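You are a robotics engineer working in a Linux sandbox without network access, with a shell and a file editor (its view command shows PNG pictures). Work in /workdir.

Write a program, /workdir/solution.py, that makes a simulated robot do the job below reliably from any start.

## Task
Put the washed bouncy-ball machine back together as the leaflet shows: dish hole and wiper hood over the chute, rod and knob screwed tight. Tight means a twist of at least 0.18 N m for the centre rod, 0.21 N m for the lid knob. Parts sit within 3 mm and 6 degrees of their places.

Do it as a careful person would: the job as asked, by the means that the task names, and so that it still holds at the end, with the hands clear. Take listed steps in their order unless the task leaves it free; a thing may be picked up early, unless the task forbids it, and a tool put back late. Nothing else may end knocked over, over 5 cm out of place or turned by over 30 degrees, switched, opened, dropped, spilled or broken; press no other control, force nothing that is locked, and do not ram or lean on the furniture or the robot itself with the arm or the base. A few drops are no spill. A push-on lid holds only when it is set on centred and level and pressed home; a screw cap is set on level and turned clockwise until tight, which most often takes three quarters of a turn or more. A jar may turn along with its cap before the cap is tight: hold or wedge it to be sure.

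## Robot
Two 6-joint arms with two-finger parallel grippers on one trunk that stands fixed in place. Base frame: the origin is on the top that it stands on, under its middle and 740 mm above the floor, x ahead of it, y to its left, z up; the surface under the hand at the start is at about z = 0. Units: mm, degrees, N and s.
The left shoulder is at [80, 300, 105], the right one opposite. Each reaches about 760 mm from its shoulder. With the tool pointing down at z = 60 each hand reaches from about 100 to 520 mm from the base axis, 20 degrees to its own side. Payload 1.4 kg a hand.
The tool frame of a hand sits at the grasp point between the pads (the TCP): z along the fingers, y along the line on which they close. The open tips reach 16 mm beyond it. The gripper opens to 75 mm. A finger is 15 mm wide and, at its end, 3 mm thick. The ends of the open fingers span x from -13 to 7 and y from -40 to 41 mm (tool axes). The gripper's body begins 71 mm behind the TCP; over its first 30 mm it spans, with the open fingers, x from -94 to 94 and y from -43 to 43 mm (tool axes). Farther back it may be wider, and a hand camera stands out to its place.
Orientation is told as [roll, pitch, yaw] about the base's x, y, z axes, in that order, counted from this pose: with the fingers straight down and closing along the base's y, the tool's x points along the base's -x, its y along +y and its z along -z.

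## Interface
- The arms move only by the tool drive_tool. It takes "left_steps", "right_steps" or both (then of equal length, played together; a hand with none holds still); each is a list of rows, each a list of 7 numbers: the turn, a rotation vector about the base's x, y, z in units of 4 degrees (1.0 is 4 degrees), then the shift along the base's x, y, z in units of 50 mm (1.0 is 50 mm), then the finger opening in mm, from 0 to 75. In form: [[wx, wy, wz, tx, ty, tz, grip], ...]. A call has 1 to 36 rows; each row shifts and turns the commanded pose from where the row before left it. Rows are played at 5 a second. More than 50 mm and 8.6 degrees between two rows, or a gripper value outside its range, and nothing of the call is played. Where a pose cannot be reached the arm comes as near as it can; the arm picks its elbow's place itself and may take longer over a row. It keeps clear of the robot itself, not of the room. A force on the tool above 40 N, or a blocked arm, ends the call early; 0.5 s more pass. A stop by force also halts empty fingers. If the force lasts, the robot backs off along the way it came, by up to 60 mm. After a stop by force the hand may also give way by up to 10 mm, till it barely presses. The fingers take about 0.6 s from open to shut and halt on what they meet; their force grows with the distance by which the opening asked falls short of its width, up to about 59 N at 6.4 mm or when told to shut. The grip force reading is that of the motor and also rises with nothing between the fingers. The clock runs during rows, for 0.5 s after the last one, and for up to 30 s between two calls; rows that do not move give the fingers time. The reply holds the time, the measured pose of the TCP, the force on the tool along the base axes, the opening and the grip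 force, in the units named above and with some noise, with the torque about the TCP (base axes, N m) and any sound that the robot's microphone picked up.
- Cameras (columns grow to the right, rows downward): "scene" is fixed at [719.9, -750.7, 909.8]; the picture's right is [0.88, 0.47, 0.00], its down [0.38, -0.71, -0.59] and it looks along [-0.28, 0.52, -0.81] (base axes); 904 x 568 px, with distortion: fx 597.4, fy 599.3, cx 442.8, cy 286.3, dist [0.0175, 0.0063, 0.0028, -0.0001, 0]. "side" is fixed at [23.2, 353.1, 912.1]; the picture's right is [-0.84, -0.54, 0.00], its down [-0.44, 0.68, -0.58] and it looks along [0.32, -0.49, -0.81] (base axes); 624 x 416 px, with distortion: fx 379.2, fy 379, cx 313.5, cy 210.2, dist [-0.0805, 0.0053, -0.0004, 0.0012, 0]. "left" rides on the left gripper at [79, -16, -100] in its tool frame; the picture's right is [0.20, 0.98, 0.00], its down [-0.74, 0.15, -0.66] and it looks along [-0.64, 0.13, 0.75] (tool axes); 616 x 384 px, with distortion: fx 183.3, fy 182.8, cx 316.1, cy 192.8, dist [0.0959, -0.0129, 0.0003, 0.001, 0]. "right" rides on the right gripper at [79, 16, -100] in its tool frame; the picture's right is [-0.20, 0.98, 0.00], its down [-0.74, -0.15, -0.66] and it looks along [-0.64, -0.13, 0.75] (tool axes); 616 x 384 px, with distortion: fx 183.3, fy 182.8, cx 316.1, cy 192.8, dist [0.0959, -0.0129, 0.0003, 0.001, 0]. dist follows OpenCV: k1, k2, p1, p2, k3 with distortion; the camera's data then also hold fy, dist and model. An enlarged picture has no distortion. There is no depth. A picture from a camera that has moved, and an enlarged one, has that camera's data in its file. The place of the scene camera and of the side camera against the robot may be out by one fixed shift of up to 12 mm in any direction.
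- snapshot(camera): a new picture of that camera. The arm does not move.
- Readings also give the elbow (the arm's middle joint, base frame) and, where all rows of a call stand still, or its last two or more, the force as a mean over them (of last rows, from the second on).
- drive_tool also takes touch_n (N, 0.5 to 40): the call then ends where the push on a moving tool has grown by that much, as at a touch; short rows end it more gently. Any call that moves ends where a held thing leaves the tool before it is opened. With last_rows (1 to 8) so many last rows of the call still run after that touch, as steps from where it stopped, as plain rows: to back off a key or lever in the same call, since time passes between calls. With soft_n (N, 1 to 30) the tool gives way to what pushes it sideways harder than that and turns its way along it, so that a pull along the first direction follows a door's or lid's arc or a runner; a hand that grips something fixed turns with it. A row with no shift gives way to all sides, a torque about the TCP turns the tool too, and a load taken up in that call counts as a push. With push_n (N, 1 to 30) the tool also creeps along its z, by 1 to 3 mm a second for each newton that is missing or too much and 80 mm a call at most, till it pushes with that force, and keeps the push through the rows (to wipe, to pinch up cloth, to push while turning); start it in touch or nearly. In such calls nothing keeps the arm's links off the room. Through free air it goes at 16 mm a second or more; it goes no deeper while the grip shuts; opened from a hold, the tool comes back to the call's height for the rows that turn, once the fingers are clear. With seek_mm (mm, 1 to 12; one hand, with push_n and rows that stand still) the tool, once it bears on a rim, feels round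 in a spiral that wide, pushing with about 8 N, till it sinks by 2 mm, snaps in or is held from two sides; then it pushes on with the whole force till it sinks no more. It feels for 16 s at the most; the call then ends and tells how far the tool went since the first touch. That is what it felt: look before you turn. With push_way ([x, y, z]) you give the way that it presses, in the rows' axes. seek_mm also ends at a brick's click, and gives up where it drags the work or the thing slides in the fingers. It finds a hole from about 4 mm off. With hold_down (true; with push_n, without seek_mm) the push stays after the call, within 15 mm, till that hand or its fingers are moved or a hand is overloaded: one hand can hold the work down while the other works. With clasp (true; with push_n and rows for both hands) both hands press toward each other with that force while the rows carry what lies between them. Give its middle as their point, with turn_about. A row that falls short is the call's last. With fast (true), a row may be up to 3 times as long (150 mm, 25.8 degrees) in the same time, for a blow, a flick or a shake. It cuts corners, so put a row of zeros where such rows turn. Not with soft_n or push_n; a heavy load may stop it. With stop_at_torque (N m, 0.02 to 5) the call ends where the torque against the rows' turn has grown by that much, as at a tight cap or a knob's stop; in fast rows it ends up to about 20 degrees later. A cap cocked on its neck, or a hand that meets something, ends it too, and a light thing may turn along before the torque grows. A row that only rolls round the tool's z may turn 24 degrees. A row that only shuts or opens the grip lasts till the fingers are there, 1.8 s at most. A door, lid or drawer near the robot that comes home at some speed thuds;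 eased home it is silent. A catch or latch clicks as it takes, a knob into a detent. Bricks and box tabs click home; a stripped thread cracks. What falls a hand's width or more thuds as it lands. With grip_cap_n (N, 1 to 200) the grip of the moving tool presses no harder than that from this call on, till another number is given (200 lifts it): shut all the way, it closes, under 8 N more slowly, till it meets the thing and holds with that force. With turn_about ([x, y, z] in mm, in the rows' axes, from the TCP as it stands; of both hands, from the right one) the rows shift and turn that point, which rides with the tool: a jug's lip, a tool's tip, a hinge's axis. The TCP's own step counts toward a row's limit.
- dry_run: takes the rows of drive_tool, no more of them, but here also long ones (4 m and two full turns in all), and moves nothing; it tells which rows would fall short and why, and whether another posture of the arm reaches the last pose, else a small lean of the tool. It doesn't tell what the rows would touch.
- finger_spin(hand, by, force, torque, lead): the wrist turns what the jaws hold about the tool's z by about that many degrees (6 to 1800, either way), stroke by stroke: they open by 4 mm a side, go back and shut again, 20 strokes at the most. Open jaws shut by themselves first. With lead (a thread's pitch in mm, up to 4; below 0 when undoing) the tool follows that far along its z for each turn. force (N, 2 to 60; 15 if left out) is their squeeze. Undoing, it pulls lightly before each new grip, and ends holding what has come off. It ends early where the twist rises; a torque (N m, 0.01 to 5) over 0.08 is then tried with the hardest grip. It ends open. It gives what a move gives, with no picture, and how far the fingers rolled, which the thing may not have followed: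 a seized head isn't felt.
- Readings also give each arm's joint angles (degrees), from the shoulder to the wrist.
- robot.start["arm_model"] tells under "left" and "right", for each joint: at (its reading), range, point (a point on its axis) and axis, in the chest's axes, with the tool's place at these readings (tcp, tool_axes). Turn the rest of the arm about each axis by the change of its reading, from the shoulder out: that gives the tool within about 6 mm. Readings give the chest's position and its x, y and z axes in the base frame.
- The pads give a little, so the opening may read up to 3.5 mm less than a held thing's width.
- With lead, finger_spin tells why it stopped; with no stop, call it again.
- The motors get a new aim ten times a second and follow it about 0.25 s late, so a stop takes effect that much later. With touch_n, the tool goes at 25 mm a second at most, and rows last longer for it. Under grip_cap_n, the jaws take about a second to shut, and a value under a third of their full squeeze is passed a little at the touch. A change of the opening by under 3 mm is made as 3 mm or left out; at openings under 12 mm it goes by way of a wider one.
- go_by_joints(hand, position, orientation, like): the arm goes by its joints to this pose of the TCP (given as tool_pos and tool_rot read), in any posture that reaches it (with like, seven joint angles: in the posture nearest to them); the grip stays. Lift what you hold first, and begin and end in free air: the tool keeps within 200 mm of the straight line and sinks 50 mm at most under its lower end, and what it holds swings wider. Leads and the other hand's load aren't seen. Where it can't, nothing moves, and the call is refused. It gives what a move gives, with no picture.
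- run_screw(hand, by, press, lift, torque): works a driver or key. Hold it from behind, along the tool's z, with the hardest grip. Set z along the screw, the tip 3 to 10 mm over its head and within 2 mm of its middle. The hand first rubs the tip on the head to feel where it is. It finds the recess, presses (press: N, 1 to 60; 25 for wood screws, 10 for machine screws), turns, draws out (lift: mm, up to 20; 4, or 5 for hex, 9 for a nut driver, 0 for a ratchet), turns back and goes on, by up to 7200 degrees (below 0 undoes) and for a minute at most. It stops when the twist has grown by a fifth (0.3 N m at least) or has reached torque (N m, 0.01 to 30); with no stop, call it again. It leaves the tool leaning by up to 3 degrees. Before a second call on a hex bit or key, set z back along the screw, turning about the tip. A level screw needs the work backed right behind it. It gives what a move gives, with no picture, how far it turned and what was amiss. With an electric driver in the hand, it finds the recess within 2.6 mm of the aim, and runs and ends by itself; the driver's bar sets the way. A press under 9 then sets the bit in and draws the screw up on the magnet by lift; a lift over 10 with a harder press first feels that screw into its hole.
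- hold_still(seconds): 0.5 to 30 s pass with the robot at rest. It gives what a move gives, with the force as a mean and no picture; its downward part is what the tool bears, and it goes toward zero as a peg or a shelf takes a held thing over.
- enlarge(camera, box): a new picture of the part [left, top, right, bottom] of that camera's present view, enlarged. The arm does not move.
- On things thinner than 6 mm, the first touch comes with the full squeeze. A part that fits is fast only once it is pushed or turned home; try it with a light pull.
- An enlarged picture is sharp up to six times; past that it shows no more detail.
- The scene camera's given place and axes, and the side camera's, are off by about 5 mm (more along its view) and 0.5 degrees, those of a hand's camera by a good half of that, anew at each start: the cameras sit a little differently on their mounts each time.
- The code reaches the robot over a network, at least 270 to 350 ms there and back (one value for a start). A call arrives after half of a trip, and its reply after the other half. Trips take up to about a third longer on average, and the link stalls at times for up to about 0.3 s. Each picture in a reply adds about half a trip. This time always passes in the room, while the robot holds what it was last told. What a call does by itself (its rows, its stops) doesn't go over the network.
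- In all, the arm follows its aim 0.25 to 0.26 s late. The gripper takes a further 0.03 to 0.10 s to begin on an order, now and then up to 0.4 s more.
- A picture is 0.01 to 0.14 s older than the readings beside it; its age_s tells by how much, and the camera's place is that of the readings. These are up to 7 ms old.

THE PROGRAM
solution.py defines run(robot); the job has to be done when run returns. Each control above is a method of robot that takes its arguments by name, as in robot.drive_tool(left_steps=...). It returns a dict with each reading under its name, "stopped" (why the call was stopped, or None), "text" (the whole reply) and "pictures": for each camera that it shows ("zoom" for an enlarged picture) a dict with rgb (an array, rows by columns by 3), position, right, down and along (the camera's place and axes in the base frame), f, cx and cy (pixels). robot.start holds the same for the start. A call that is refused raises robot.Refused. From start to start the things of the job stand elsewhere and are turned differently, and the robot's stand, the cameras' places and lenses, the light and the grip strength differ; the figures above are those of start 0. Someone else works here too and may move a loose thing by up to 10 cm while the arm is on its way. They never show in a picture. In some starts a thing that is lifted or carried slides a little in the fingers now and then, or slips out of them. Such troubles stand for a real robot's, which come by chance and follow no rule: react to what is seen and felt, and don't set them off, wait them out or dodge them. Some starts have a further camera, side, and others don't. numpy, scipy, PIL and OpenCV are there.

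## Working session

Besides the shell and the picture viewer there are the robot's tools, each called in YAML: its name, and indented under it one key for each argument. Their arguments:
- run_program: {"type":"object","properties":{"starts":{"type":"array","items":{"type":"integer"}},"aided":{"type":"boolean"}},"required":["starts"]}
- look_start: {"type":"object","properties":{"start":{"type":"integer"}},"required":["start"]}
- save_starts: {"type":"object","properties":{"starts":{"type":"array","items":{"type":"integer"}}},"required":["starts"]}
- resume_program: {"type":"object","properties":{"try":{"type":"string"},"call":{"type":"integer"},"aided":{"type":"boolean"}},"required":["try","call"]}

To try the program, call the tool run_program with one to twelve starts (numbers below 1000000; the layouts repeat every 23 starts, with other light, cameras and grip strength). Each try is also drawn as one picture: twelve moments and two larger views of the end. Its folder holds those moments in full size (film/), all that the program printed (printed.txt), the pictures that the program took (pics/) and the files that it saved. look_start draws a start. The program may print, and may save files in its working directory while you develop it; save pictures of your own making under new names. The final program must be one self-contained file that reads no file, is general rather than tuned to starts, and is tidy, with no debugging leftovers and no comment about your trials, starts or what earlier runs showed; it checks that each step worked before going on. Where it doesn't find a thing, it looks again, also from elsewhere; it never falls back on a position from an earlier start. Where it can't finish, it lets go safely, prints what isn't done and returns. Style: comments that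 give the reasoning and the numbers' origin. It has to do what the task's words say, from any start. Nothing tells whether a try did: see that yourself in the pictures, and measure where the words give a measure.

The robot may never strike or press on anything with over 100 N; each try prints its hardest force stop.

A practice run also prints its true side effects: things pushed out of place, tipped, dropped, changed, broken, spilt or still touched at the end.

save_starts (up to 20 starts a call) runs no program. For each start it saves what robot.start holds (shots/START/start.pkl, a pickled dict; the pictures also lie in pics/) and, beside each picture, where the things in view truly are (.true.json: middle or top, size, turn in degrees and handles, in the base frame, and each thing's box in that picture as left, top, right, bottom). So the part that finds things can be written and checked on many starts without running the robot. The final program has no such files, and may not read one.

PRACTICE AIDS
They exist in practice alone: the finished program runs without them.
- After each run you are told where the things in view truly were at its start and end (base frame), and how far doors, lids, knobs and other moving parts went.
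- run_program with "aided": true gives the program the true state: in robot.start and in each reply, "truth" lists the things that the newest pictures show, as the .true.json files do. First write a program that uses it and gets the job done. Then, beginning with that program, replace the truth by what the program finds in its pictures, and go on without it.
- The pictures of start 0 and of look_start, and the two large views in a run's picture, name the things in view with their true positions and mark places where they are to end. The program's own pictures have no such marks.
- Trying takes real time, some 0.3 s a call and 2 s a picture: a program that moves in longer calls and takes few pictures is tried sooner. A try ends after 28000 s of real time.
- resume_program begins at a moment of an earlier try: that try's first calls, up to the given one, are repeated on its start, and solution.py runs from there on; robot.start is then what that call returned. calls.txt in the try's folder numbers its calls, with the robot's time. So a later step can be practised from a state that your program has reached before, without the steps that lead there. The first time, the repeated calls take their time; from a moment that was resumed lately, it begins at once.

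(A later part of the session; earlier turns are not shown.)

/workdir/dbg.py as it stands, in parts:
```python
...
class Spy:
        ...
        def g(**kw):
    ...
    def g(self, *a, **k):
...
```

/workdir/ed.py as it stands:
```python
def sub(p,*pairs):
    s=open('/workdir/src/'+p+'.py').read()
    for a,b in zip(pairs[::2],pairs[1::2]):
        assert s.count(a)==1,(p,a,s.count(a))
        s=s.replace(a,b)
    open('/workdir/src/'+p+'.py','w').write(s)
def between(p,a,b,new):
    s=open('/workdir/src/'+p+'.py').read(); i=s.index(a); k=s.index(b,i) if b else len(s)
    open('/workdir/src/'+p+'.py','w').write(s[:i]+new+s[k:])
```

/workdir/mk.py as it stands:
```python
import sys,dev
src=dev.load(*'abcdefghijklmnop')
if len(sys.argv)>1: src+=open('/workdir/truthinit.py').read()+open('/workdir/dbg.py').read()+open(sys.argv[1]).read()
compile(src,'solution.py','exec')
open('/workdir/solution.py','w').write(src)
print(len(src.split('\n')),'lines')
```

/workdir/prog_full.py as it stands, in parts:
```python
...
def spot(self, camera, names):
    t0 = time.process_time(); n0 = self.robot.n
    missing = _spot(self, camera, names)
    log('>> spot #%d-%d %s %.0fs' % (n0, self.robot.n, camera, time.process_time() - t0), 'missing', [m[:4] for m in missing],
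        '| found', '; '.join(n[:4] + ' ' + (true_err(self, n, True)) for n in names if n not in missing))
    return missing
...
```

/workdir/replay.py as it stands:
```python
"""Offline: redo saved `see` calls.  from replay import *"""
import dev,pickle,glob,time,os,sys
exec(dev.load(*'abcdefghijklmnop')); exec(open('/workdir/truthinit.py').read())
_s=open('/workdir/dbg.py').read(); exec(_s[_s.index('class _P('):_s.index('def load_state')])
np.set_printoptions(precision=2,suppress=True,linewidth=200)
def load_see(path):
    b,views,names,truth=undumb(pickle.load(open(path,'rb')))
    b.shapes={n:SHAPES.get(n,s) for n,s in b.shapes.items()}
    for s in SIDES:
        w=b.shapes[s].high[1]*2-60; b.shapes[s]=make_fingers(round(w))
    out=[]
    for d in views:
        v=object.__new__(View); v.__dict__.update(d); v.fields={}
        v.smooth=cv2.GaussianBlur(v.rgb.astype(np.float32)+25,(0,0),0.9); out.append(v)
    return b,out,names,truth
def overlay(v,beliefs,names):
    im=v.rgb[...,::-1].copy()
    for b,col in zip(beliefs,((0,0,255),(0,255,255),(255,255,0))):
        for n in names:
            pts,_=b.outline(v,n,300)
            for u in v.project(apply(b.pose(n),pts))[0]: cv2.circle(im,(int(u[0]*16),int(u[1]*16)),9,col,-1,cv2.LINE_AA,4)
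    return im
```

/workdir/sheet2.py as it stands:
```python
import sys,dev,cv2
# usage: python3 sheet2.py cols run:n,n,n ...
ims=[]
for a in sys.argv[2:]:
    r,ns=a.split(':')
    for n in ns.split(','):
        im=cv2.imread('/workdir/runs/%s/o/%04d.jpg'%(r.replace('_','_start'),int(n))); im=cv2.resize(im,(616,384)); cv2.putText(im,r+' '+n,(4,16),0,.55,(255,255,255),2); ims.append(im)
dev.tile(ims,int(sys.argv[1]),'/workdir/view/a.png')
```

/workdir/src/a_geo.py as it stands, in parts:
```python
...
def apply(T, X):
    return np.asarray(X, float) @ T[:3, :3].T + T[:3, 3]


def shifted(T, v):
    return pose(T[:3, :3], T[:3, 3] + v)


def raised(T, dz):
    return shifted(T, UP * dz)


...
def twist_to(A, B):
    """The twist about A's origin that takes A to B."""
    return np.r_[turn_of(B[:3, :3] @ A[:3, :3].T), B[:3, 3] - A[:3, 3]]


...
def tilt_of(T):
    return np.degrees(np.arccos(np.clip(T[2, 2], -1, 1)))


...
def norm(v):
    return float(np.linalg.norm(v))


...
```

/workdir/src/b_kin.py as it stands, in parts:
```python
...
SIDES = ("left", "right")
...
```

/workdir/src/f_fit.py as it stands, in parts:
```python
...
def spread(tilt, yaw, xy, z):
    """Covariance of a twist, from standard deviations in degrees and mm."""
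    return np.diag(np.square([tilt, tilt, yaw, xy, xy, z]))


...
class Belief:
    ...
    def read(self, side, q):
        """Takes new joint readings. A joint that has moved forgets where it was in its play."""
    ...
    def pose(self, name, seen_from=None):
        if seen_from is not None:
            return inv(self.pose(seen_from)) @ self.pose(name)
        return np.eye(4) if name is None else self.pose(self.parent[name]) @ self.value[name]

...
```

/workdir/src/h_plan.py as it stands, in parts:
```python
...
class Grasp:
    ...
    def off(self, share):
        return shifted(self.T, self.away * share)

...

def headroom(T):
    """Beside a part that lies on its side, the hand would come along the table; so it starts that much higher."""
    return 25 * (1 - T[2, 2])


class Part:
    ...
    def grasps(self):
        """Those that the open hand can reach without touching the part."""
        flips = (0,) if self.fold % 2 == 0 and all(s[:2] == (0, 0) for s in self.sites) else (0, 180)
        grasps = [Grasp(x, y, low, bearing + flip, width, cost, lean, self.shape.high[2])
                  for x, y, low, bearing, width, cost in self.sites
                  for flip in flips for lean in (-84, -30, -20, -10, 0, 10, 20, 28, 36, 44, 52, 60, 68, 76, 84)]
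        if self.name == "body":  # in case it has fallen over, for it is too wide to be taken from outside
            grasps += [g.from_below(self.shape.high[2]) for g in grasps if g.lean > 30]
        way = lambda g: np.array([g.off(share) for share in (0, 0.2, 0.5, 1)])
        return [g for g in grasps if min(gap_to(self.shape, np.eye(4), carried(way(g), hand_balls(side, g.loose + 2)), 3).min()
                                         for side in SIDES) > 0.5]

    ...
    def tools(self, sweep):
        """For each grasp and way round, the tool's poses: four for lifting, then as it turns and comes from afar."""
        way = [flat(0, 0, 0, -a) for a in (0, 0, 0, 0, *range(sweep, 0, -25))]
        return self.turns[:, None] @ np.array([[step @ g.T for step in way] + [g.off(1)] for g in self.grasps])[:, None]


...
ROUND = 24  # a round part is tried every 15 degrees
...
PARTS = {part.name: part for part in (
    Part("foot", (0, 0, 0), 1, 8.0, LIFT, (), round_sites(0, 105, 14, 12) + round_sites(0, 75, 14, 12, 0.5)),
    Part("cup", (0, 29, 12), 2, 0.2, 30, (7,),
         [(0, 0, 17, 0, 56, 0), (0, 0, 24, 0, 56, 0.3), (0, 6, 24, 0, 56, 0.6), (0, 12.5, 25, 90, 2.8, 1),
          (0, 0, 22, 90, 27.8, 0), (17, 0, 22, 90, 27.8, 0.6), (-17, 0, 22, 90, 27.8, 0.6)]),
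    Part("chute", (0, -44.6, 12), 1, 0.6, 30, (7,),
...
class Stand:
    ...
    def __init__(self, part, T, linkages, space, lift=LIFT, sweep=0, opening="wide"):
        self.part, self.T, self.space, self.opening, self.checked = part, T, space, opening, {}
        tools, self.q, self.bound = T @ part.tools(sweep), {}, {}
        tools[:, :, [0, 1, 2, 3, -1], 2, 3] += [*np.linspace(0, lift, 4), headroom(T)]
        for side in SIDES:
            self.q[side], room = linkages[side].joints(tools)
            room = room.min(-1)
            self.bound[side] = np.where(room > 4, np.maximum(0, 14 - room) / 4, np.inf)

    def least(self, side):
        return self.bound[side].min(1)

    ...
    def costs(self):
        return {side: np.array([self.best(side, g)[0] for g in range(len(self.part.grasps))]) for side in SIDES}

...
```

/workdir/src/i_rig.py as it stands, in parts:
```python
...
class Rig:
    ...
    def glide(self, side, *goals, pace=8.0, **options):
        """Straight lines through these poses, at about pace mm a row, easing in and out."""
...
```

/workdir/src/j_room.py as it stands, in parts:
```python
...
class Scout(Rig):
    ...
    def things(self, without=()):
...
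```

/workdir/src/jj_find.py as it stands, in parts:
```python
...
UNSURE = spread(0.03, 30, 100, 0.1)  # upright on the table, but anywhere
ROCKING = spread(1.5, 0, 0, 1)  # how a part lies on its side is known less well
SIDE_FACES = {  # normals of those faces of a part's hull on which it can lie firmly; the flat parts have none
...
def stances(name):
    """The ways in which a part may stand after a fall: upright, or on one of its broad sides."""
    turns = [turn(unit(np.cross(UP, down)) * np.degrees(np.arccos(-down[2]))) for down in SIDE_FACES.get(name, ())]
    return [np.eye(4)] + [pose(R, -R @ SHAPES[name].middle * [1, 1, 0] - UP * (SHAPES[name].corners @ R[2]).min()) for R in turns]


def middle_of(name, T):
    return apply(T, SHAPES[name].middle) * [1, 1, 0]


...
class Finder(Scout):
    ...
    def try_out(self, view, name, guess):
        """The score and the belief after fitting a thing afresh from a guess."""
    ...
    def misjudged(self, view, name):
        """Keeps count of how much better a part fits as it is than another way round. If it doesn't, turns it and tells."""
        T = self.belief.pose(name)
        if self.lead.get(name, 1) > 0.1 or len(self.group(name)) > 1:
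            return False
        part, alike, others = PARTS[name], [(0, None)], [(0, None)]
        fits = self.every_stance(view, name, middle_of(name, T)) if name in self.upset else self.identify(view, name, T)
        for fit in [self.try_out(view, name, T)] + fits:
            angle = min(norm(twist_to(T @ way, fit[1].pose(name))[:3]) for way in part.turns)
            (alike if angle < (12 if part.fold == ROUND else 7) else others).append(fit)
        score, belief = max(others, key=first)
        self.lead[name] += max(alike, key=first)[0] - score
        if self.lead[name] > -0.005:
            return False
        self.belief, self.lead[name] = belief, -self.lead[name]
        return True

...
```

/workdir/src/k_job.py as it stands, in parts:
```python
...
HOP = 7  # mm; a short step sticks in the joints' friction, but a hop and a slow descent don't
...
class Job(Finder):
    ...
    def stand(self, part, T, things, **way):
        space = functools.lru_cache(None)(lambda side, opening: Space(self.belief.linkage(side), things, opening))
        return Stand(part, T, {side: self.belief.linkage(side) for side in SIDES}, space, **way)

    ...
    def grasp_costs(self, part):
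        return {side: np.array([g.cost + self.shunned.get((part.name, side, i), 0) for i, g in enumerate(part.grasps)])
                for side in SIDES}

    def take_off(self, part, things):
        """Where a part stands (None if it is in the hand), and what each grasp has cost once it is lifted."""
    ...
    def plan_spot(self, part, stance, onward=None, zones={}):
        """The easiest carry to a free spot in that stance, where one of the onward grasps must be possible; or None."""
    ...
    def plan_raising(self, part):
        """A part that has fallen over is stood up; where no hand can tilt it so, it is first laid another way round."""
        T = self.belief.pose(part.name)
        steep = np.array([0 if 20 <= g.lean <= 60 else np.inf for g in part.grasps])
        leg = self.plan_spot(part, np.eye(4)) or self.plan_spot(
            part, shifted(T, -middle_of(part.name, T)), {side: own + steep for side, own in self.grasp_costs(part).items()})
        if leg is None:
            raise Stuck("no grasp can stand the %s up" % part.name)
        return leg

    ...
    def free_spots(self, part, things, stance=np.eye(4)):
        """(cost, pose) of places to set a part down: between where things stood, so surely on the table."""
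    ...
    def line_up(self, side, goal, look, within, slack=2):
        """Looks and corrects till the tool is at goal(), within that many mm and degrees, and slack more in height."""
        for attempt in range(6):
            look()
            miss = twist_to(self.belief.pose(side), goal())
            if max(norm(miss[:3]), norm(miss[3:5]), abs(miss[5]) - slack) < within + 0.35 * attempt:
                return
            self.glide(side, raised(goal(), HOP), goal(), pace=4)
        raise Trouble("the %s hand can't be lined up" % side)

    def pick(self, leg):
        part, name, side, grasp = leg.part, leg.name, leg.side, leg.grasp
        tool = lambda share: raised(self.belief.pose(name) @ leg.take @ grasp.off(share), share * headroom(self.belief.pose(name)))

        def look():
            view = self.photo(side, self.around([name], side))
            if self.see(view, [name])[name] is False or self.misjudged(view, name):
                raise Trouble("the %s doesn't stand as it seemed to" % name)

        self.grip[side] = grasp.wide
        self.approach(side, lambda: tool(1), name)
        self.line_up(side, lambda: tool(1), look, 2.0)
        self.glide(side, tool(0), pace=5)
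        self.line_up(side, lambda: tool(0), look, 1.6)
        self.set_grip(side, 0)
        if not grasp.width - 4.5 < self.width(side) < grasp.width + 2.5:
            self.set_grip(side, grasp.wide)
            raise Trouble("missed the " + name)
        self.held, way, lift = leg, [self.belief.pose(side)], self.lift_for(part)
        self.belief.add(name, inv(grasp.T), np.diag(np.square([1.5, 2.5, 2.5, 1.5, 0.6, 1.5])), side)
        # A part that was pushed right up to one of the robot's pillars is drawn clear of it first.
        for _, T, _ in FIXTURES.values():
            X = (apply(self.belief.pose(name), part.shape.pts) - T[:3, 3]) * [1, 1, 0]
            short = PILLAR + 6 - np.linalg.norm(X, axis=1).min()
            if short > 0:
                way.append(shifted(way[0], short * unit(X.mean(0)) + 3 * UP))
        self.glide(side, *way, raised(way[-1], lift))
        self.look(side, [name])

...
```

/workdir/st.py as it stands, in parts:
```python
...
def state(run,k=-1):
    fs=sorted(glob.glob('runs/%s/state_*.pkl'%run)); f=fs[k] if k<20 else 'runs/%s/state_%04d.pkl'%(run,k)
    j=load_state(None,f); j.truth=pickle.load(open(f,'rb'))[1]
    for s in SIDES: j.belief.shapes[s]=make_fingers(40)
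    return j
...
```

```bash
cd /workdir; cat st.py | head -60; ls runs/028_start143/*.pkl runs/028_start149/*.pkl runs/028_start142/*.pkl runs/028_start147/*.pkl; cat src/g_room.py
```

```text
exec(open('replay.py').read()); exec(_s[_s.index('def load_state'):_s.index('LAGS = []')])
_p=open('pt.py').read(); exec(_p[_p.index('def desc'):_p.index('def show')])
np.set_printoptions(precision=1,suppress=True,linewidth=200)
def state(run,k=-1):
    fs=sorted(glob.glob('runs/%s/state_*.pkl'%run)); f=fs[k] if k<20 else 'runs/%s/state_%04d.pkl'%(run,k)
    j=load_state(None,f); j.truth=pickle.load(open(f,'rb'))[1]
    for s in SIDES: j.belief.shapes[s]=make_fingers(40)
    return j
def top(j,path='view/a.png',extra=()):
    im=np.full((900,1500,3),255,np.uint8); px=lambda X:np.int32(np.c_[750-X[:,1],750-X[:,0]])
    def draw(sh,T,col,lab=''):
        X=apply(T,sh.corners); cv2.polylines(im,[cv2.convexHull(px(X))],True,col,1)
        if lab: cv2.putText(im,lab,tuple(px(T[None,:3,3])[0]),0,.4,col)
    for n,(sh,T,p) in {**FIXTURES,**j.things()}.items(): draw(sh,T,(0,0,0),n[:4])
    F=j.belief.pose('foot'); cv2.line(im,*map(tuple,px(apply(F,np.array([[0,0,0],[0,-85,0.]])))),(0,0,255),2)
    draw(j.table if hasattr(j.table,'corners') else Shape([j.table]),np.eye(4),(0,160,0))
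    for T in extra: draw(SHAPES['foot'],T,(255,120,0))
    cv2.imwrite(path,im); return im
runs/028_start142/lags.pkl
runs/028_start142/state_0113.pkl
runs/028_start142/state_0179.pkl
runs/028_start142/state_0212.pkl
runs/028_start142/state_0239.pkl
runs/028_start143/lags.pkl
runs/028_start143/state_0079.pkl
runs/028_start143/state_0150.pkl
runs/028_start143/state_0185.pkl
runs/028_start147/lags.pkl
runs/028_start147/state_0165.pkl
runs/028_start147/state_0196.pkl
runs/028_start147/state_0265.pkl
runs/028_start149/lags.pkl
runs/028_start149/state_0087.pkl
runs/028_start149/state_0156.pkl
runs/028_start149/state_0182.pkl
runs/028_start149/state_0212.pkl
runs/028_start149/state_0261.pkl


# ---------------------------------------------------------------- keeping clear
# The robot is taken as balls (x, y, z, radius), sized from enlarged pictures of it.

def ball_row(a, b, radius, count):
    return np.c_[np.linspace(a, b, count), np.full(count, float(radius))]


def finger_balls():
    """One finger, its gripping face at y = 0. Rows: z, x of the slanted back edge, thickness."""
    rows = ((14, -6, 3.5), (10.5, -9.5, 4), (7, -13, 4.5), (3, -17, 5), (-2, -22, 6), (-7, -27, 7), (-13, -33, 9),
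            (-20, -41, 11), (-29, -51, 15), (-40, -64, 20), (-54, -94, 23))
    return np.vstack([ball_row((7.5 - t / 2, t / 2, z), (back + t / 2, t / 2, z), 0.55 * t,
                               int((7.5 - back - t) / (0.85 * t)) + 2) for z, back, t in rows])


FINGER = finger_balls()
LINK_BALLS = {
    1: ball_row((0, 0, 0), (0, 0, 264), 43, 9),
    2: np.vstack([ball_row((-10, 0, 10), (-50, 0, 50), 50, 2), ball_row((-60, 0, 90), (-60, 0, 245), 38, 5)]),
    3: np.array([[-35.0, 0, 30, 38], [-65, 0, 74, 44]]),
    4: ball_row((0, 0, -5), (0, 0, 20), 35, 2),
}
CAMERA_Y = {"left": -17.0, "right": 17.0}


@functools.lru_cache(500)
def hand_balls(side, width):
    palm = [ball_row((-80, y, -74), (-2, y, -74), 14, 6) for y in (-30, -10, 10, 30)] + [ball_row((-3, -30, -90), (-3, 30, -90), 14, 4)]
    y = CAMERA_Y[side]
    bulk = np.vstack(palm + [ball_row((-44, 0, -98), (-44, 0, -130), 31, 3), [[-82, 0, -95, 19]],
                             ball_row((-8, 0.3 * y, -120), (70, y, -113), 6.5, 10), [[86, y, -109, 16]]])
    # Only the fingers are known to the millimetre.
    return np.vstack([(FINGER + [0, width / 2, 0, 0]) * [1, s, 1, 1] for s in (1, -1)] + [bulk + [0, 0, 0, 2]])


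def cover(shape, gap=14.0):
    """Small balls all over a shape's surface."""
    if not hasattr(shape, "balls"):
        grid = np.stack(np.meshgrid(*[np.linspace(a, b, int((b - a) / 4) + 2)
                                      for a, b in zip(shape.low, shape.high)]), -1).reshape(-1, 3)
        pts = np.vstack([shape.pts, grid[np.abs(shape.distance(grid)) < 2]])
        pts = pts[np.unique(np.floor(pts / gap), axis=0, return_index=True)[1]]
        shape.balls = np.c_[pts, np.full(len(pts), 3.0)]
    return shape.balls


def carried(T, balls):
    """Balls moved by poses (..., 4, 4)."""
    centres = balls[:, :3] @ np.swapaxes(T[..., :3, :3], -1, -2) + T[..., None, :3, 3]
    return np.concatenate([centres, np.broadcast_to(balls[:, 3:], centres.shape[:-1] + (1,))], -1)


def gap_to(shape, T, balls, enough=40.0):
    """Least distance from each set of balls (..., n, 4) to a shape; exact only below enough."""
    rows = balls.reshape(-1, 4).T
    X = T[:3, :3].T @ (rows[:3] - T[:3, 3:])
    d = np.maximum(X - shape.high[:, None], shape.low[:, None] - X).max(0) - rows[3]
    near = np.flatnonzero(d < enough)
    if len(near):
        d[near] = shape.distance(X[:, near].T) - rows[3, near]
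    return d.reshape(balls.shape[:-1]).min(-1)


def gap_between(a, b):
    d = np.sqrt(sum((a[..., :, None, k] - b[..., None, :, k]) ** 2 for k in range(3)))
    return (d - a[..., :, None, 3] - b[..., None, :, 3]).min((-1, -2))


@functools.lru_cache(None)
def wide_hand(side):
    """The hand as the robot's own check against itself takes it, mapped out with dry runs."""
    return np.array([[80, CAMERA_Y[side], -120, 20], [-53, 0, -97, 78]]
                    + [b for s in (1, -1) for b in ([-3, 41 * s, -11, 16], [-10, 32 * s, -68, 36])], float)


def arm_balls(side, frames):
    return np.concatenate([carried(frames[k], b) for k, b in {**LINK_BALLS, 6: wide_hand(side)}.items()], -2)


@functools.lru_cache(None)
def pillar(radius, top):
    return Shape([Lathe([(0, 0), (radius, 0), (radius, top), (0, top)])])


PILLAR = 48  # mm of radius
# The camera mast stands on the base's origin and leans back; each arm stands on a short pillar and a plate.
FIXTURES = {"mast": (Shape(pillar(PILLAR, 110).solids + [box(-400, 25, -28, 28, 0, 900)]), np.eye(4), 5),
            **{side + " base": (Shape(pillar(PILLAR, 140).solids + [box(-36, 36, -100, 100, 0, 65)]), flat(*BASE[side][:2]), 3)
               for side in SIDES}}
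TRUNK = np.vstack([ball_row((-21, 0, 0), (-21, 0, 600), 15, 20)] + [ball_row(b * [1, 1, 0], b + 4 * UP, 57, 4) for b in BASE.values()])


class Space:
    """Where one arm may be, given the things in the room, its grip and what it carries."""

    def __init__(self, linkage, things, width, other=None, load=None):
        """things: {name: (shape, pose, extra distance)}; other: the other arm's balls; load: (shape, pose in hand)."""
        self.linkage, self.side, self.frames, self.things = linkage, linkage.side, linkage.frames, {**FIXTURES, **things}
        self.hand, self.other, self.load = hand_balls(self.side, width), other, load
        corners = [(apply(T, shape.corners), pad) for shape, T, pad in self.things.values()]
        self.boxes = np.array([(X.min(0) - pad, X.max(0) + pad) for X, pad in corners])
        if load is not None:
            self.hand = np.vstack([self.hand, carried(load[1], cover(load[0]))])

    def gap(self, q, enough=40.0):
        """Least distance to anything, for joint angles (..., 6)."""
        q = np.atleast_2d(q)
        frames = self.frames(q)
        hand = carried(frames[6], self.hand)
        links = {k: carried(frames[k], b) for k, b in LINK_BALLS.items()}
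        wrist = np.concatenate([hand, links[3], links[4]], -2)
        whole = np.concatenate([wrist, links[1], links[2]], -2)
        # With the wrist right over the first joint, the arm would whip round.
        d = np.minimum((wrist[..., 2] - wrist[..., 3]).min(-1), ((frames[4] - frames[0])[:, :3, 3] * frames[0][:, :3, 0]).sum(-1) - 45)
        # Only the balls that come near a thing's box at all are measured against it.
        low, high = (whole[..., :3] - whole[..., 3:]).min(0).T, (whole[..., :3] + whole[..., 3:]).max(0).T
        near = ((low < self.boxes[:, 1, :, None] + enough) & (high > self.boxes[:, 0, :, None] - enough)).all(1)
        for (name, (shape, T, pad)), balls in zip(self.things.items(), near):
            if name == self.side + " base" or name.endswith(" zone"):
                balls[wrist.shape[1]:] = False
            if balls.any():
                d = np.minimum(d, gap_to(shape, T, whole[:, balls], enough + pad) - pad)
        wide = carried(frames[6], wide_hand(self.side))
        d = np.minimum(d, np.minimum(gap_between(wide, links[1]), gap_between(wide, TRUNK)) - 3)
        if self.other is not None:
            outer = np.concatenate([hand[:, 2 * len(FINGER)::2], arm_balls(self.side, frames)], -2)
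            d = np.minimum(d, gap_between(outer, self.other) - 5)
        return d

    def free_line(self, a, b, margin):
        """Is the straight way in joint angles free? margin(q) is the distance to be kept at q."""
        sweep = np.abs(b - a) @ [9, 9, 7, 4.5, 3.5, 2.5]  # mm that a degree of each joint moves the hand, at most
        q = np.linspace(a, b, int(sweep / 14) + 2)
        for part in (q[2::5], q):
            if len(part) and (self.gap(part) < margin(part)).any():
                return False
            if self.load is not None and ((self.frames(part)[6] @ self.load[1])[:, 2, 2] < self.upright).any():
                return False
        return True

    def level_way(self, start, end):
        """Joint angles that carry the load quite level from over one place on the table to over another, or None."""
        a, b = start[:2, 3], end[:2, 3]
        yaw, turn = yaw_of(start), wrap(yaw_of(end) - yaw_of(start))
        for z, turn, straight in itertools.product((LIFT, 70, 100, 130), (turn, turn - np.copysign(360, turn)), (0, 0.4, 0.8)):
            corners = np.array([(*a, LIFT, yaw), (*a, z, yaw), (*a + straight * (b - a), z, yaw),
                                (*b, z, yaw + turn), (*b, LIFT, yaw + turn)])
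            way = np.array([flat(*c + t * (d - c)) for c, d in zip(corners, corners[1:]) for t in ease(int(norm(d - c) / 4) + 2)])
            q, room = self.linkage.joints(way @ inv(self.load[1]))
            if room.min() > 2 and np.abs(np.diff(q, axis=0)).max() < 15:
                # Near either end the way may be as tight as that end is.
                gap = self.gap(q, 10)
                ends = [gap[k] - 1.5 + 0.1 * np.linalg.norm(way[:, :2, 3] - way[k, :2, 3], axis=1) for k in (0, -1)]
                if (gap > np.minimum(6, np.min(ends, 0))).all():
                    return q
        return None

    def route(self, a, b, rng, keep=25.0):
        """Joint angles of the corners of a free way from a to b, or None."""
        ends = np.array([a, b])
        end_gap, end_at = self.gap(ends), self.frames(ends)[6][:, :3, 3]
        if self.load is not None:
            self.upright = min(0.8, (self.frames(ends)[6] @ self.load[1])[:, 2, 2].min() - 0.05)

        def margin(q):
            # Near either end the way may be as tight as that end is.
            far = np.linalg.norm(self.frames(q)[6][:, None, :3, 3] - end_at, axis=-1)
            return np.minimum(keep, (np.minimum(0.8 * end_gap, end_gap - 1) + 0.12 * far).min(-1))

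        if self.free_line(a, b, margin):
            return [a, b]
        # Two trees of free lines, grown from the ends toward samples round the straight way, till they meet.
        length = lambda d: np.abs(d) @ [1, 1, 0.8, 0.5, 0.4, 0.25]
        low, high = JOINT_RANGE[self.side]
        trees = [[[a]], [[b]]]
        for wide in np.repeat([12, 25, 45], 2):
            via = a + rng.uniform(-0.1, 1.1, (150, 1)) * (b - a) + rng.normal(size=(150, 6)) * wide * [0.7, 1, 1, 1, 0.8, 0.8]
            via = np.clip(via, low + [4, 50, 35, 4, 4, 4], high - 4)
            via = via[self.gap(via) > keep + 5]
            for v in sorted(via, key=lambda v: length(v - a) + length(v - b))[:25]:
                ways = []
                for tree in trees:
                    tries = sorted(tree[1:], key=lambda way: length(way[-1] - v))[:1]
                    way = next((way for way in tree[:1] + tries if self.free_line(way[-1], v, margin)), None)
                    if way is not None:
                        tree.append(way + [v])
                        ways.append(way)
                if len(ways) == 2:
                    return ways[0] + [v] + ways[1][::-1]
        return None
```

```bash
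cd /workdir; python3 mk.py prog_full.py; cat > /tmp/t.py <<'EOF'
exec(open('st.py').read())
for run,k,name in (('028_start143',150,'rod'),('028_start149',156,'rod'),('028_start142',179,'globe'),('028_start147',165,'rod')):
    j=state(run,k); part=PARTS[name]; things=j.things([name])
    T=j.belief.pose(name); print(run,name,T[:3,3],T[:3,2])
    here,before=j.take_off(part,things)
    for side in SIDES:
        ok=[(g.lean,g.low,round(c,1)) for g,c in zip(part.grasps,before[side]) if np.isfinite(c)]
        print(side,'reach',sum(np.isfinite(here.least(side))),'ok',ok)
    near=[(n,round(norm((v[1][:2,3]-T[:2,3])))) for n,v in things.items() if norm(v[1][:2,3]-T[:2,3])<250]; print(near)
    print('spots upright',len(j.free_spots(part,things)),'lying',len(j.free_spots(part,things,shifted(T,-middle_of(name,T)))))
EOF
python3 - < /tmp/t.py
```

```text
2603 lines
028_start143 rod [ 425.6 -488.9   14.1] [-0.   1.  -0.1]
left reach 0 ok []
right reach 40 ok [(-84, 5, np.float64(4.0)), (68, 5, np.float64(3.4)), (76, 5, np.float64(3.5)), (84, 5, np.float64(3.8)), (68, 25, np.float64(6.4)), (76, 25, np.float64(6.3)), (84, 25, np.float64(6.0))]
[('wheel', 243), ('leaflet', 237), ('knob', 156), ('globe', 149), ('wall', 237)]
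spots upright 59 lying 466
028_start149 rod [ 442.3 -508.6   14.2] [ 0.   1.  -0.1]
left reach 0 ok []
right reach 41 ok [(-84, 5, np.float64(3.9)), (60, 5, np.float64(5.8)), (68, 5, np.float64(3.2)), (76, 5, np.float64(3.5)), (84, 5, np.float64(4.3)), (68, 25, np.float64(5.3)), (76, 25, np.float64(5.2)), (84, 25, np.float64(4.9)), (-84, 45, np.float64(8.2)), (84, 45, np.float64(8.0))]
[('wheel', 202), ('leaflet', 222), ('wiper', 117), ('knob', 152), ('globe', 185), ('wall', 222)]
spots upright 58 lying 475
028_start142 globe [509.9 -17.5  59.5] [ 0.9 -0.5 -0. ]
left reach 0 ok []
right reach 2 ok []
[('body', 210), ('foot', 212), ('knob', 69), ('chute', 170)]
spots upright 17 lying 114
028_start147 rod [ 550.5 -334.8   13.3] [ 0.1  1.  -0.1]
left reach 12 ok []
right reach 29 ok []
[('leaflet', 196), ('globe', 169), ('knob', 171), ('wall', 196)]
spots upright 59 lying 449
```

```bash
cd /workdir; cat > /tmp/t.py <<'EOF'
exec(open('st.py').read())
for run,k,name in (('028_start143',150,'rod'),('028_start149',156,'rod'),('028_start150',139,'rod')):
    j=state(run,k); part=PARTS[name]; things=j.things([name])
    T=j.belief.pose(name); print(run,name,T[:3,3],tilt_of(T), 'lowest',apply(T,part.shape.corners)[:,2].min(), 'nominal', stances('rod')[1][:3,3], tilt_of(stances('rod')[1]))
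    own=j.grasp_costs(part)
    for stance,lab in ((shifted(T,-middle_of(name,T)),'fitted'),(stances('rod')[1],'nominal'),(np.eye(4),'upright')):
        seen={}
        for cost,S in j.free_spots(part,things,stance)[::7 if lab!='upright' else 1]:
            c=j.stand(part,S,things).costs()
            for side in SIDES:
                for g,x in zip(part.grasps,c[side]):
                    if np.isfinite(x): seen[g.lean,g.low]=seen.get((g.lean,g.low),0)+1
        print(lab,sorted((k,v) for k,v in seen.items() if abs(k[0])>30))
EOF
python3 - < /tmp/t.py
```

```text
028_start143 rod [ 425.6 -488.9   14.1] 97.10429150435013 lowest -3.776066038478179 nominal [-57.3   0.   14.1] 94.58856573578583
fitted [((-84, 5), 24), ((68, 5), 11), ((68, 25), 7), ((76, 5), 16), ((76, 25), 19), ((84, 5), 24), ((84, 25), 25)]
nominal [((-84, 5), 24), ((-84, 45), 28), ((60, 5), 5), ((60, 25), 5), ((60, 45), 4), ((68, 5), 10), ((68, 25), 7), ((68, 45), 6), ((76, 5), 13), ((76, 25), 14), ((76, 45), 14), ((84, 5), 21), ((84, 25), 22), ((84, 45), 20)]
upright [((36, 25), 75), ((36, 45), 76), ((36, 70), 76), ((44, 25), 80), ((44, 45), 83), ((44, 70), 80), ((52, 5), 58), ((52, 25), 82), ((52, 45), 84), ((52, 70), 88), ((60, 25), 75), ((60, 45), 87), ((60, 70), 91), ((68, 70), 89), ((76, 70), 84)]
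028_start149 rod [ 442.3 -508.6   14.2] 95.88586621801393 lowest -1.2998599454264994 nominal [-57.3   0.   14.1] 94.58856573578583
fitted [((-84, 5), 28), ((-84, 45), 34), ((60, 5), 6), ((68, 5), 9), ((68, 25), 14), ((76, 5), 18), ((76, 25), 18), ((84, 5), 21), ((84, 25), 21), ((84, 45), 21)]
nominal [((-84, 5), 36), ((-84, 45), 39), ((60, 5), 12), ((60, 25), 7), ((60, 45), 7), ((68, 5), 16), ((68, 25), 16), ((68, 45), 13), ((76, 5), 21), ((76, 25), 23), ((76, 45), 25), ((84, 5), 30), ((84, 25), 34), ((84, 45), 27)]
upright [((36, 25), 76), ((36, 45), 78), ((36, 70), 75), ((44, 25), 78), ((44, 45), 80), ((44, 70), 82), ((52, 5), 66), ((52, 25), 82), ((52, 45), 86), ((52, 70), 82), ((60, 25), 84), ((60, 45), 86), ((60, 70), 86), ((68, 70), 89), ((76, 70), 86)]
028_start150 rod [ 326.3 -274.8   13.7] 95.35059161500418 lowest -0.8340842824980523 nominal [-57.3   0.   14.1] 94.58856573578583
fitted [((-84, 5), 25), ((-84, 45), 34), ((60, 5), 5), ((60, 25), 8), ((68, 5), 13), ((68, 25), 14), ((76, 5), 22), ((76, 25), 20), ((84, 5), 25), ((84, 25), 27), ((84, 45), 25)]
nominal [((-84, 5), 26), ((-84, 45), 33), ((60, 5), 8), ((60, 25), 9), ((60, 45), 8), ((68, 5), 15), ((68, 25), 15), ((68, 45), 10), ((76, 5), 22), ((76, 25), 25), ((76, 45), 19), ((84, 5), 30), ((84, 25), 32), ((84, 45), 29)]
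upright [((36, 25), 68), ((36, 45), 67), ((36, 70), 66), ((44, 25), 72), ((44, 45), 73), ((44, 70), 73), ((52, 5), 63), ((52, 25), 75), ((52, 45), 76), ((52, 70), 77), ((60, 25), 69), ((60, 45), 75), ((60, 70), 77), ((68, 70), 77), ((76, 70), 72)]
```

```bash
cd /workdir; sed -n 173,200p runs/028_start141/log.txt | cut -c1-230; python3 sheet2.py 3 028_141:176,180,184,188,190,193
```

```text
== RAISE #172 body left 10 76 3.4 [456. 408.] tilt 0
>> pick #172 body
>> approach #172 left  body
  #173 t473 driv l n4  [404.8, 492.3, 181.5] F [-0.8, 0.0, -0.3] M [0.0, -0.01, 0.03] w 21.2  
  #174 t474 driv l n4  [409.7, 490.6, 173.6] F [-0.7, 0.6, -0.5] M [-0.02, -0.05, -0.05] w 21.2  
 see #175 left 0.2s body 0.86/699 err[ 25.9 -13.   -0.1] yaw-1.2 tilt89.4/90.0 
>> misjudged #175 left body lead 0.000 -> 0.118 False
  #176 t493 driv l n5  [408.3, 489.0, 136.1] F [-2.9, -2.9, 0.9] M [0.04, -0.03, -0.02] w 21.2  
 see #177 left 0.2s body 0.90/641 err[ 25.9 -13.   -0.1] yaw-1.2 tilt89.4/90.0 
  #178 t498 driv l n14  [443.3, 473.2, 122.7] F [-4.4, -0.4, 5.8] M [-0.04, 0.0, -0.02] w 20.8  
 see #179 left 1.2s body 0.90/642 err[ 26.3 -10.3  -0.2] yaw-1.6 tilt89.4/90.0 
  #180 t503 driv l n14  [462.6, 465.8, 121.9] F [-5.6, -0.9, 10.4] M [-0.07, -0.03, 0.04] w 20.4  
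 see #181 left 1.2s body 0.89/639 err[ 26.  -10.6  -0.3] yaw-0.8 tilt89.5/90.0 
  #182 t509 driv l n14  [484.3, 457.9, 120.9] F [-5.1, 1.4, 11.8] M [-0.06, 0.01, 0.02] w 20.2  
 see #183 left 1.2s body 0.89/636 err[ 26.1 -11.2  -0.4] yaw-0.9 tilt89.5/90.0 
  #184 t514 driv l n14  [505.0, 449.1, 120.0] F [-6.5, 0.2, 13.9] M [-0.08, -0.05, 0.02] w 20.0  
 see #185 left 1.6s body 0.90/636 err[ 26.2 -11.1  -0.5] yaw-1.7 tilt89.5/90.0 
  #186 t520 driv l n14  [527.2, 440.4, 118.7] F [-6.8, 0.8, 14.6] M [-0.09, -0.04, 0.01] w 19.8  
 see #187 left 1.3s body 0.89/623 err[ 26.6 -11.8  -0.6] yaw-1.6 tilt89.5/90.0 
  #188 t526 driv l n14  [548.0, 431.3, 118.0] F [-7.7, 0.6, 16.1] M [-0.12, -0.02, 0.0] w 19.6  
 see #189 left 1.4s body 0.89/612 err[ 26.1 -11.5  -0.7] yaw-1.1 tilt89.5/90.0 
  #190 t531 driv l n14  [571.5, 420.5, 117.5] F [-6.6, 0.9, 16.5] M [-0.12, -0.05, 0.02] w 19.6  
!! TROUBLE in pick: Trouble("the left hand can't be lined up")
>> recover #190 body
  #191 t534 driv l n10  [542.0, 439.1, 112.7] F [-3.5, -0.1, 18.5] M [-0.2, -0.18, 0.0] w 19.6  
  #192 t538 driv l n12  [523.8, 431.1, 75.0] F [-2.1, 0.3, 0.1] M [0.0, -0.01, 0.06] w 21.2  
 see #193 left 0.6s body!! 0.30/657 err[36.1 -9.5  5.3] yaw0.9 tilt89.5/180.0 
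>> find #193 left body[ WARN:0@0.023] global loadsave.cpp:275 findDecoder imread_('/workdir/runs/028_start141/o/0176.jpg'): can't open/read file: check file path/integrity
Traceback (most recent call last):
  File "/workdir/sheet2.py", line 7, in <module>
    im=cv2.imread('/workdir/runs/%s/o/%04d.jpg'%(r.replace('_','_start'),int(n))); im=cv2.resize(im,(616,384)); cv2.putText(im,r+' '+n,(4,16),0,.55,(255,255,255),2); ims.append(im)
                                                                                      ~~~~~~~~~~^^^^^^^^^^^^^^
cv2.error: OpenCV(4.12.0) /io/opencv/modules/imgproc/src/resize.cpp:4208: error: (-215:Assertion failed) !ssize.empty() in function 'resize'
```

View /workdir/view/a.png

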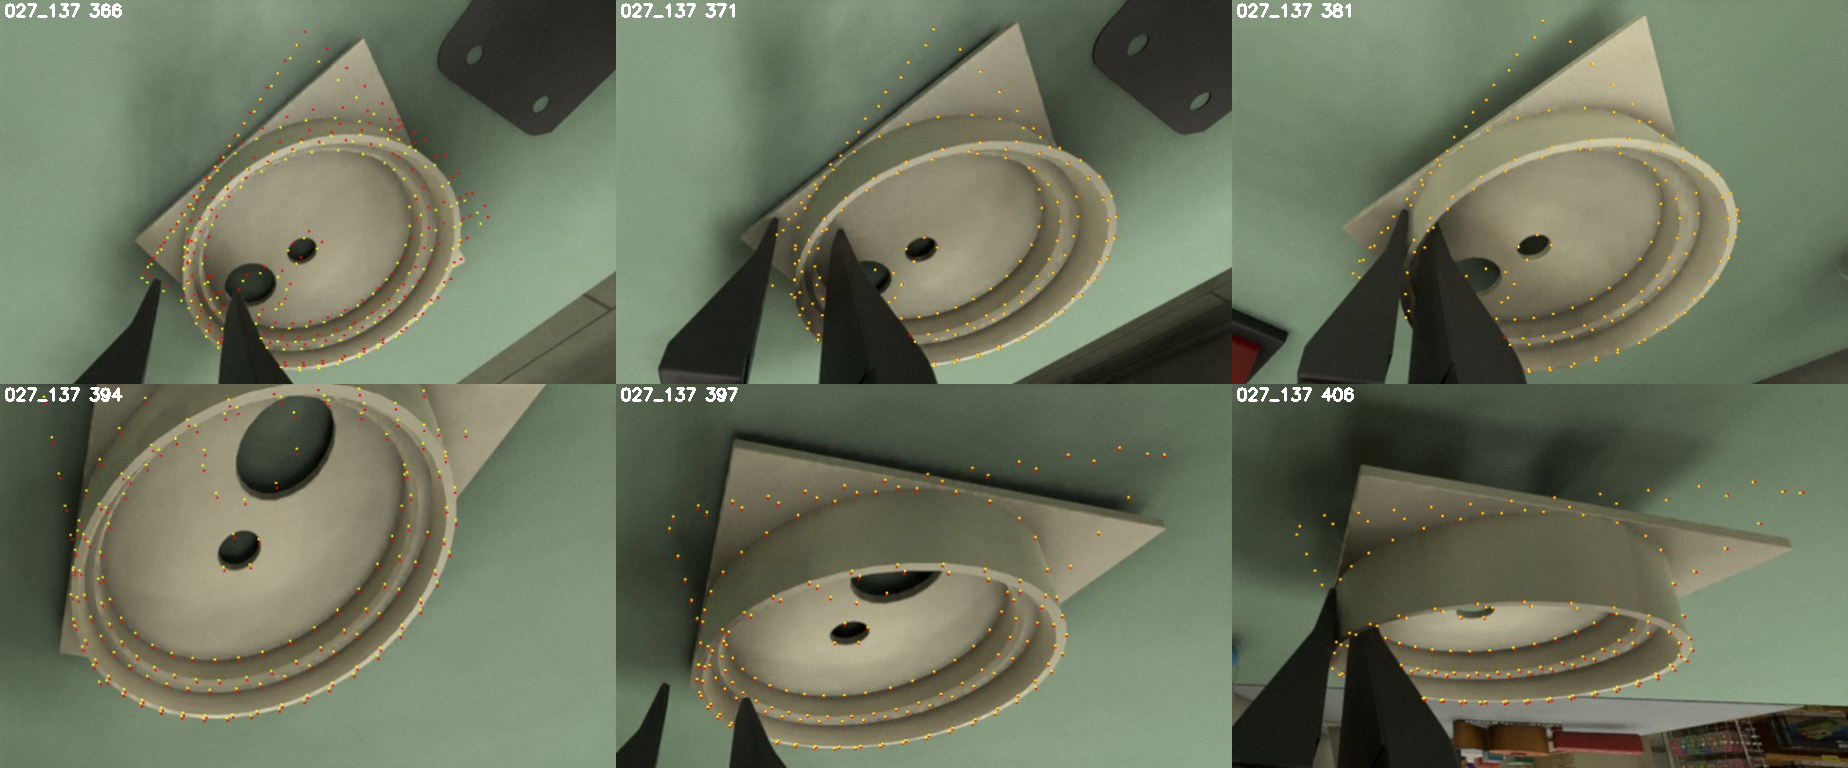

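```bash
cd /workdir; cat > /tmp/t.py <<'EOF'
exec(open('ed.py').read())
sub('h_plan','''def headroom(T):
    """Beside a part that lies on its side, the hand would come along the table; so it starts that much higher."""
    return 25 * (1 - T[2, 2])
''','''def headroom(T, tool):
    """Beside a part that lies on its side, the hand would come along the table; so it starts that much
    higher, unless one finger has to go under a wall."""
    return 25 * (1 - T[2, 2]) * (np.abs(tool[..., 2, 1]) < 0.5)
''','''        tools[:, :, [0, 1, 2, 3, -1], 2, 3] += [*np.linspace(0, lift, 4), headroom(T)]
''','''        tools[:, :, :4, 2, 3] += np.linspace(0, lift, 4)
        tools[:, :, -1, 2, 3] += headroom(T, tools[:, :, -1])
''','''        if self.name == "body":  # in case it has fallen over, for it is too wide to be taken from outside
''','''        if self.name in ("body", "globe"):  # in case they fall over, for they are too wide to be taken from outside
''')
sub('k_job','''        tool = lambda share: raised(self.belief.pose(name) @ leg.take @ grasp.off(share), share * headroom(self.belief.pose(name)))

        def look():
''','''
        def tool(share):
            T = self.belief.pose(name) @ leg.take
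            return raised(T @ grasp.off(share), share * headroom(T, T @ grasp.T))

        def look():
''','''                return
            self.glide(side, raised(goal(), HOP), goal(), pace=4)
''','''                return
            if attempt and norm(miss[3:]) > 12:  # the hand is blocked, or it is pushing the thing ahead
                break
            self.glide(side, raised(goal(), HOP), goal(), pace=4)
''','''        leg = self.plan_spot(part, np.eye(4)) or self.plan_spot(
            part, shifted(T, -middle_of(part.name, T)), {side: own + steep for side, own in self.grasp_costs(part).items()})
''','''        stance = max(stances(part.name)[1:], key=lambda S: S[2, :3] @ T[2, :3])
        onward = {side: own + steep for side, own in self.grasp_costs(part).items()}
        leg = self.plan_spot(part, np.eye(4)) or self.plan_spot(part, stance, onward)
''')
sub('jj_find','ROCKING = spread(1.5, 0, 0, 1)','ROCKING = spread(0.6, 0, 0, 0.4)',
'''        for fit in [self.try_out(view, name, T)] + fits:
            angle = min(norm(twist_to(T @ way, fit[1].pose(name))[:3]) for way in part.turns)
            (alike if angle < (12 if part.fold == ROUND else 7) else others).append(fit)
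''','''        for score, belief in [self.try_out(view, name, T)] + fits:
            angle = min(norm(twist_to(T @ way, belief.pose(name))[:3]) for way in part.turns)
            # From one place, a box on its side may look much like an upright one that is a little nearer.
            score -= 0.08 * (abs(tilt_of(T) - tilt_of(belief.pose(name))) > 20)
            (alike if angle < (12 if part.fold == ROUND else 7) else others).append((score, belief))
''')
EOF
python3 - < /tmp/t.py; grep -n "headroom" src/*; python3 mk.py prog_full.py; cat > /tmp/t.py <<'EOF'
exec(open('st.py').read())
for run,k,name in (('028_start143',150,'rod'),('028_start149',156,'rod'),('028_start142',179,'globe'),('028_start141',172,'body')):
    j=state(run,k); part=PARTS[name]; t0=time.time()
    try: leg=j.plan_raising(part); print(run,leg.side,leg.grasp.lean,leg.grasp.low,leg.spot[:3,3],tilt_of(leg.spot),time.time()-t0)
    except Stuck as e: print(run,e,time.time()-t0)
print({n:len(p.grasps) for n,p in PARTS.items()})
EOF
python3 - < /tmp/t.py
```

```text
src/h_plan.py:30:def headroom(T, tool):
src/h_plan.py:112:        tools[:, :, -1, 2, 3] += headroom(T, tools[:, :, -1])
src/k_job.py:258:            return raised(T @ grasp.off(share), share * headroom(T, T @ grasp.T))
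2613 lines
028_start143 right 68 5 [ 420.  -501.3   14.1] 94.58856573578583 19.972668647766113
028_start149 right 68 5 [ 480.  -501.3   14.1] 94.58856573578583 25.930814027786255
028_start142 left 144 82 [187.3 -71.   56.9] 90.0 4.854020833969116
028_start141 left 10 76 [456. 408.   0.] 0.0 0.535043478012085
{'foot': 556, 'cup': 198, 'chute': 124, 'body': 182, 'mechanism': 80, 'dish': 210, 'wheel': 336, 'wiper': 112, 'rod': 47, 'globe': 78, 'lid': 14, 'knob': 15}
```

```bash
cd /workdir; timeout 560 python3 mock.py 13 2>&1 | tail -5
```

```text
The rod holds a twist of 0.50 N m.
The knob holds a twist of 0.50 N m.
The machine is together, with rod and knob tight.
```

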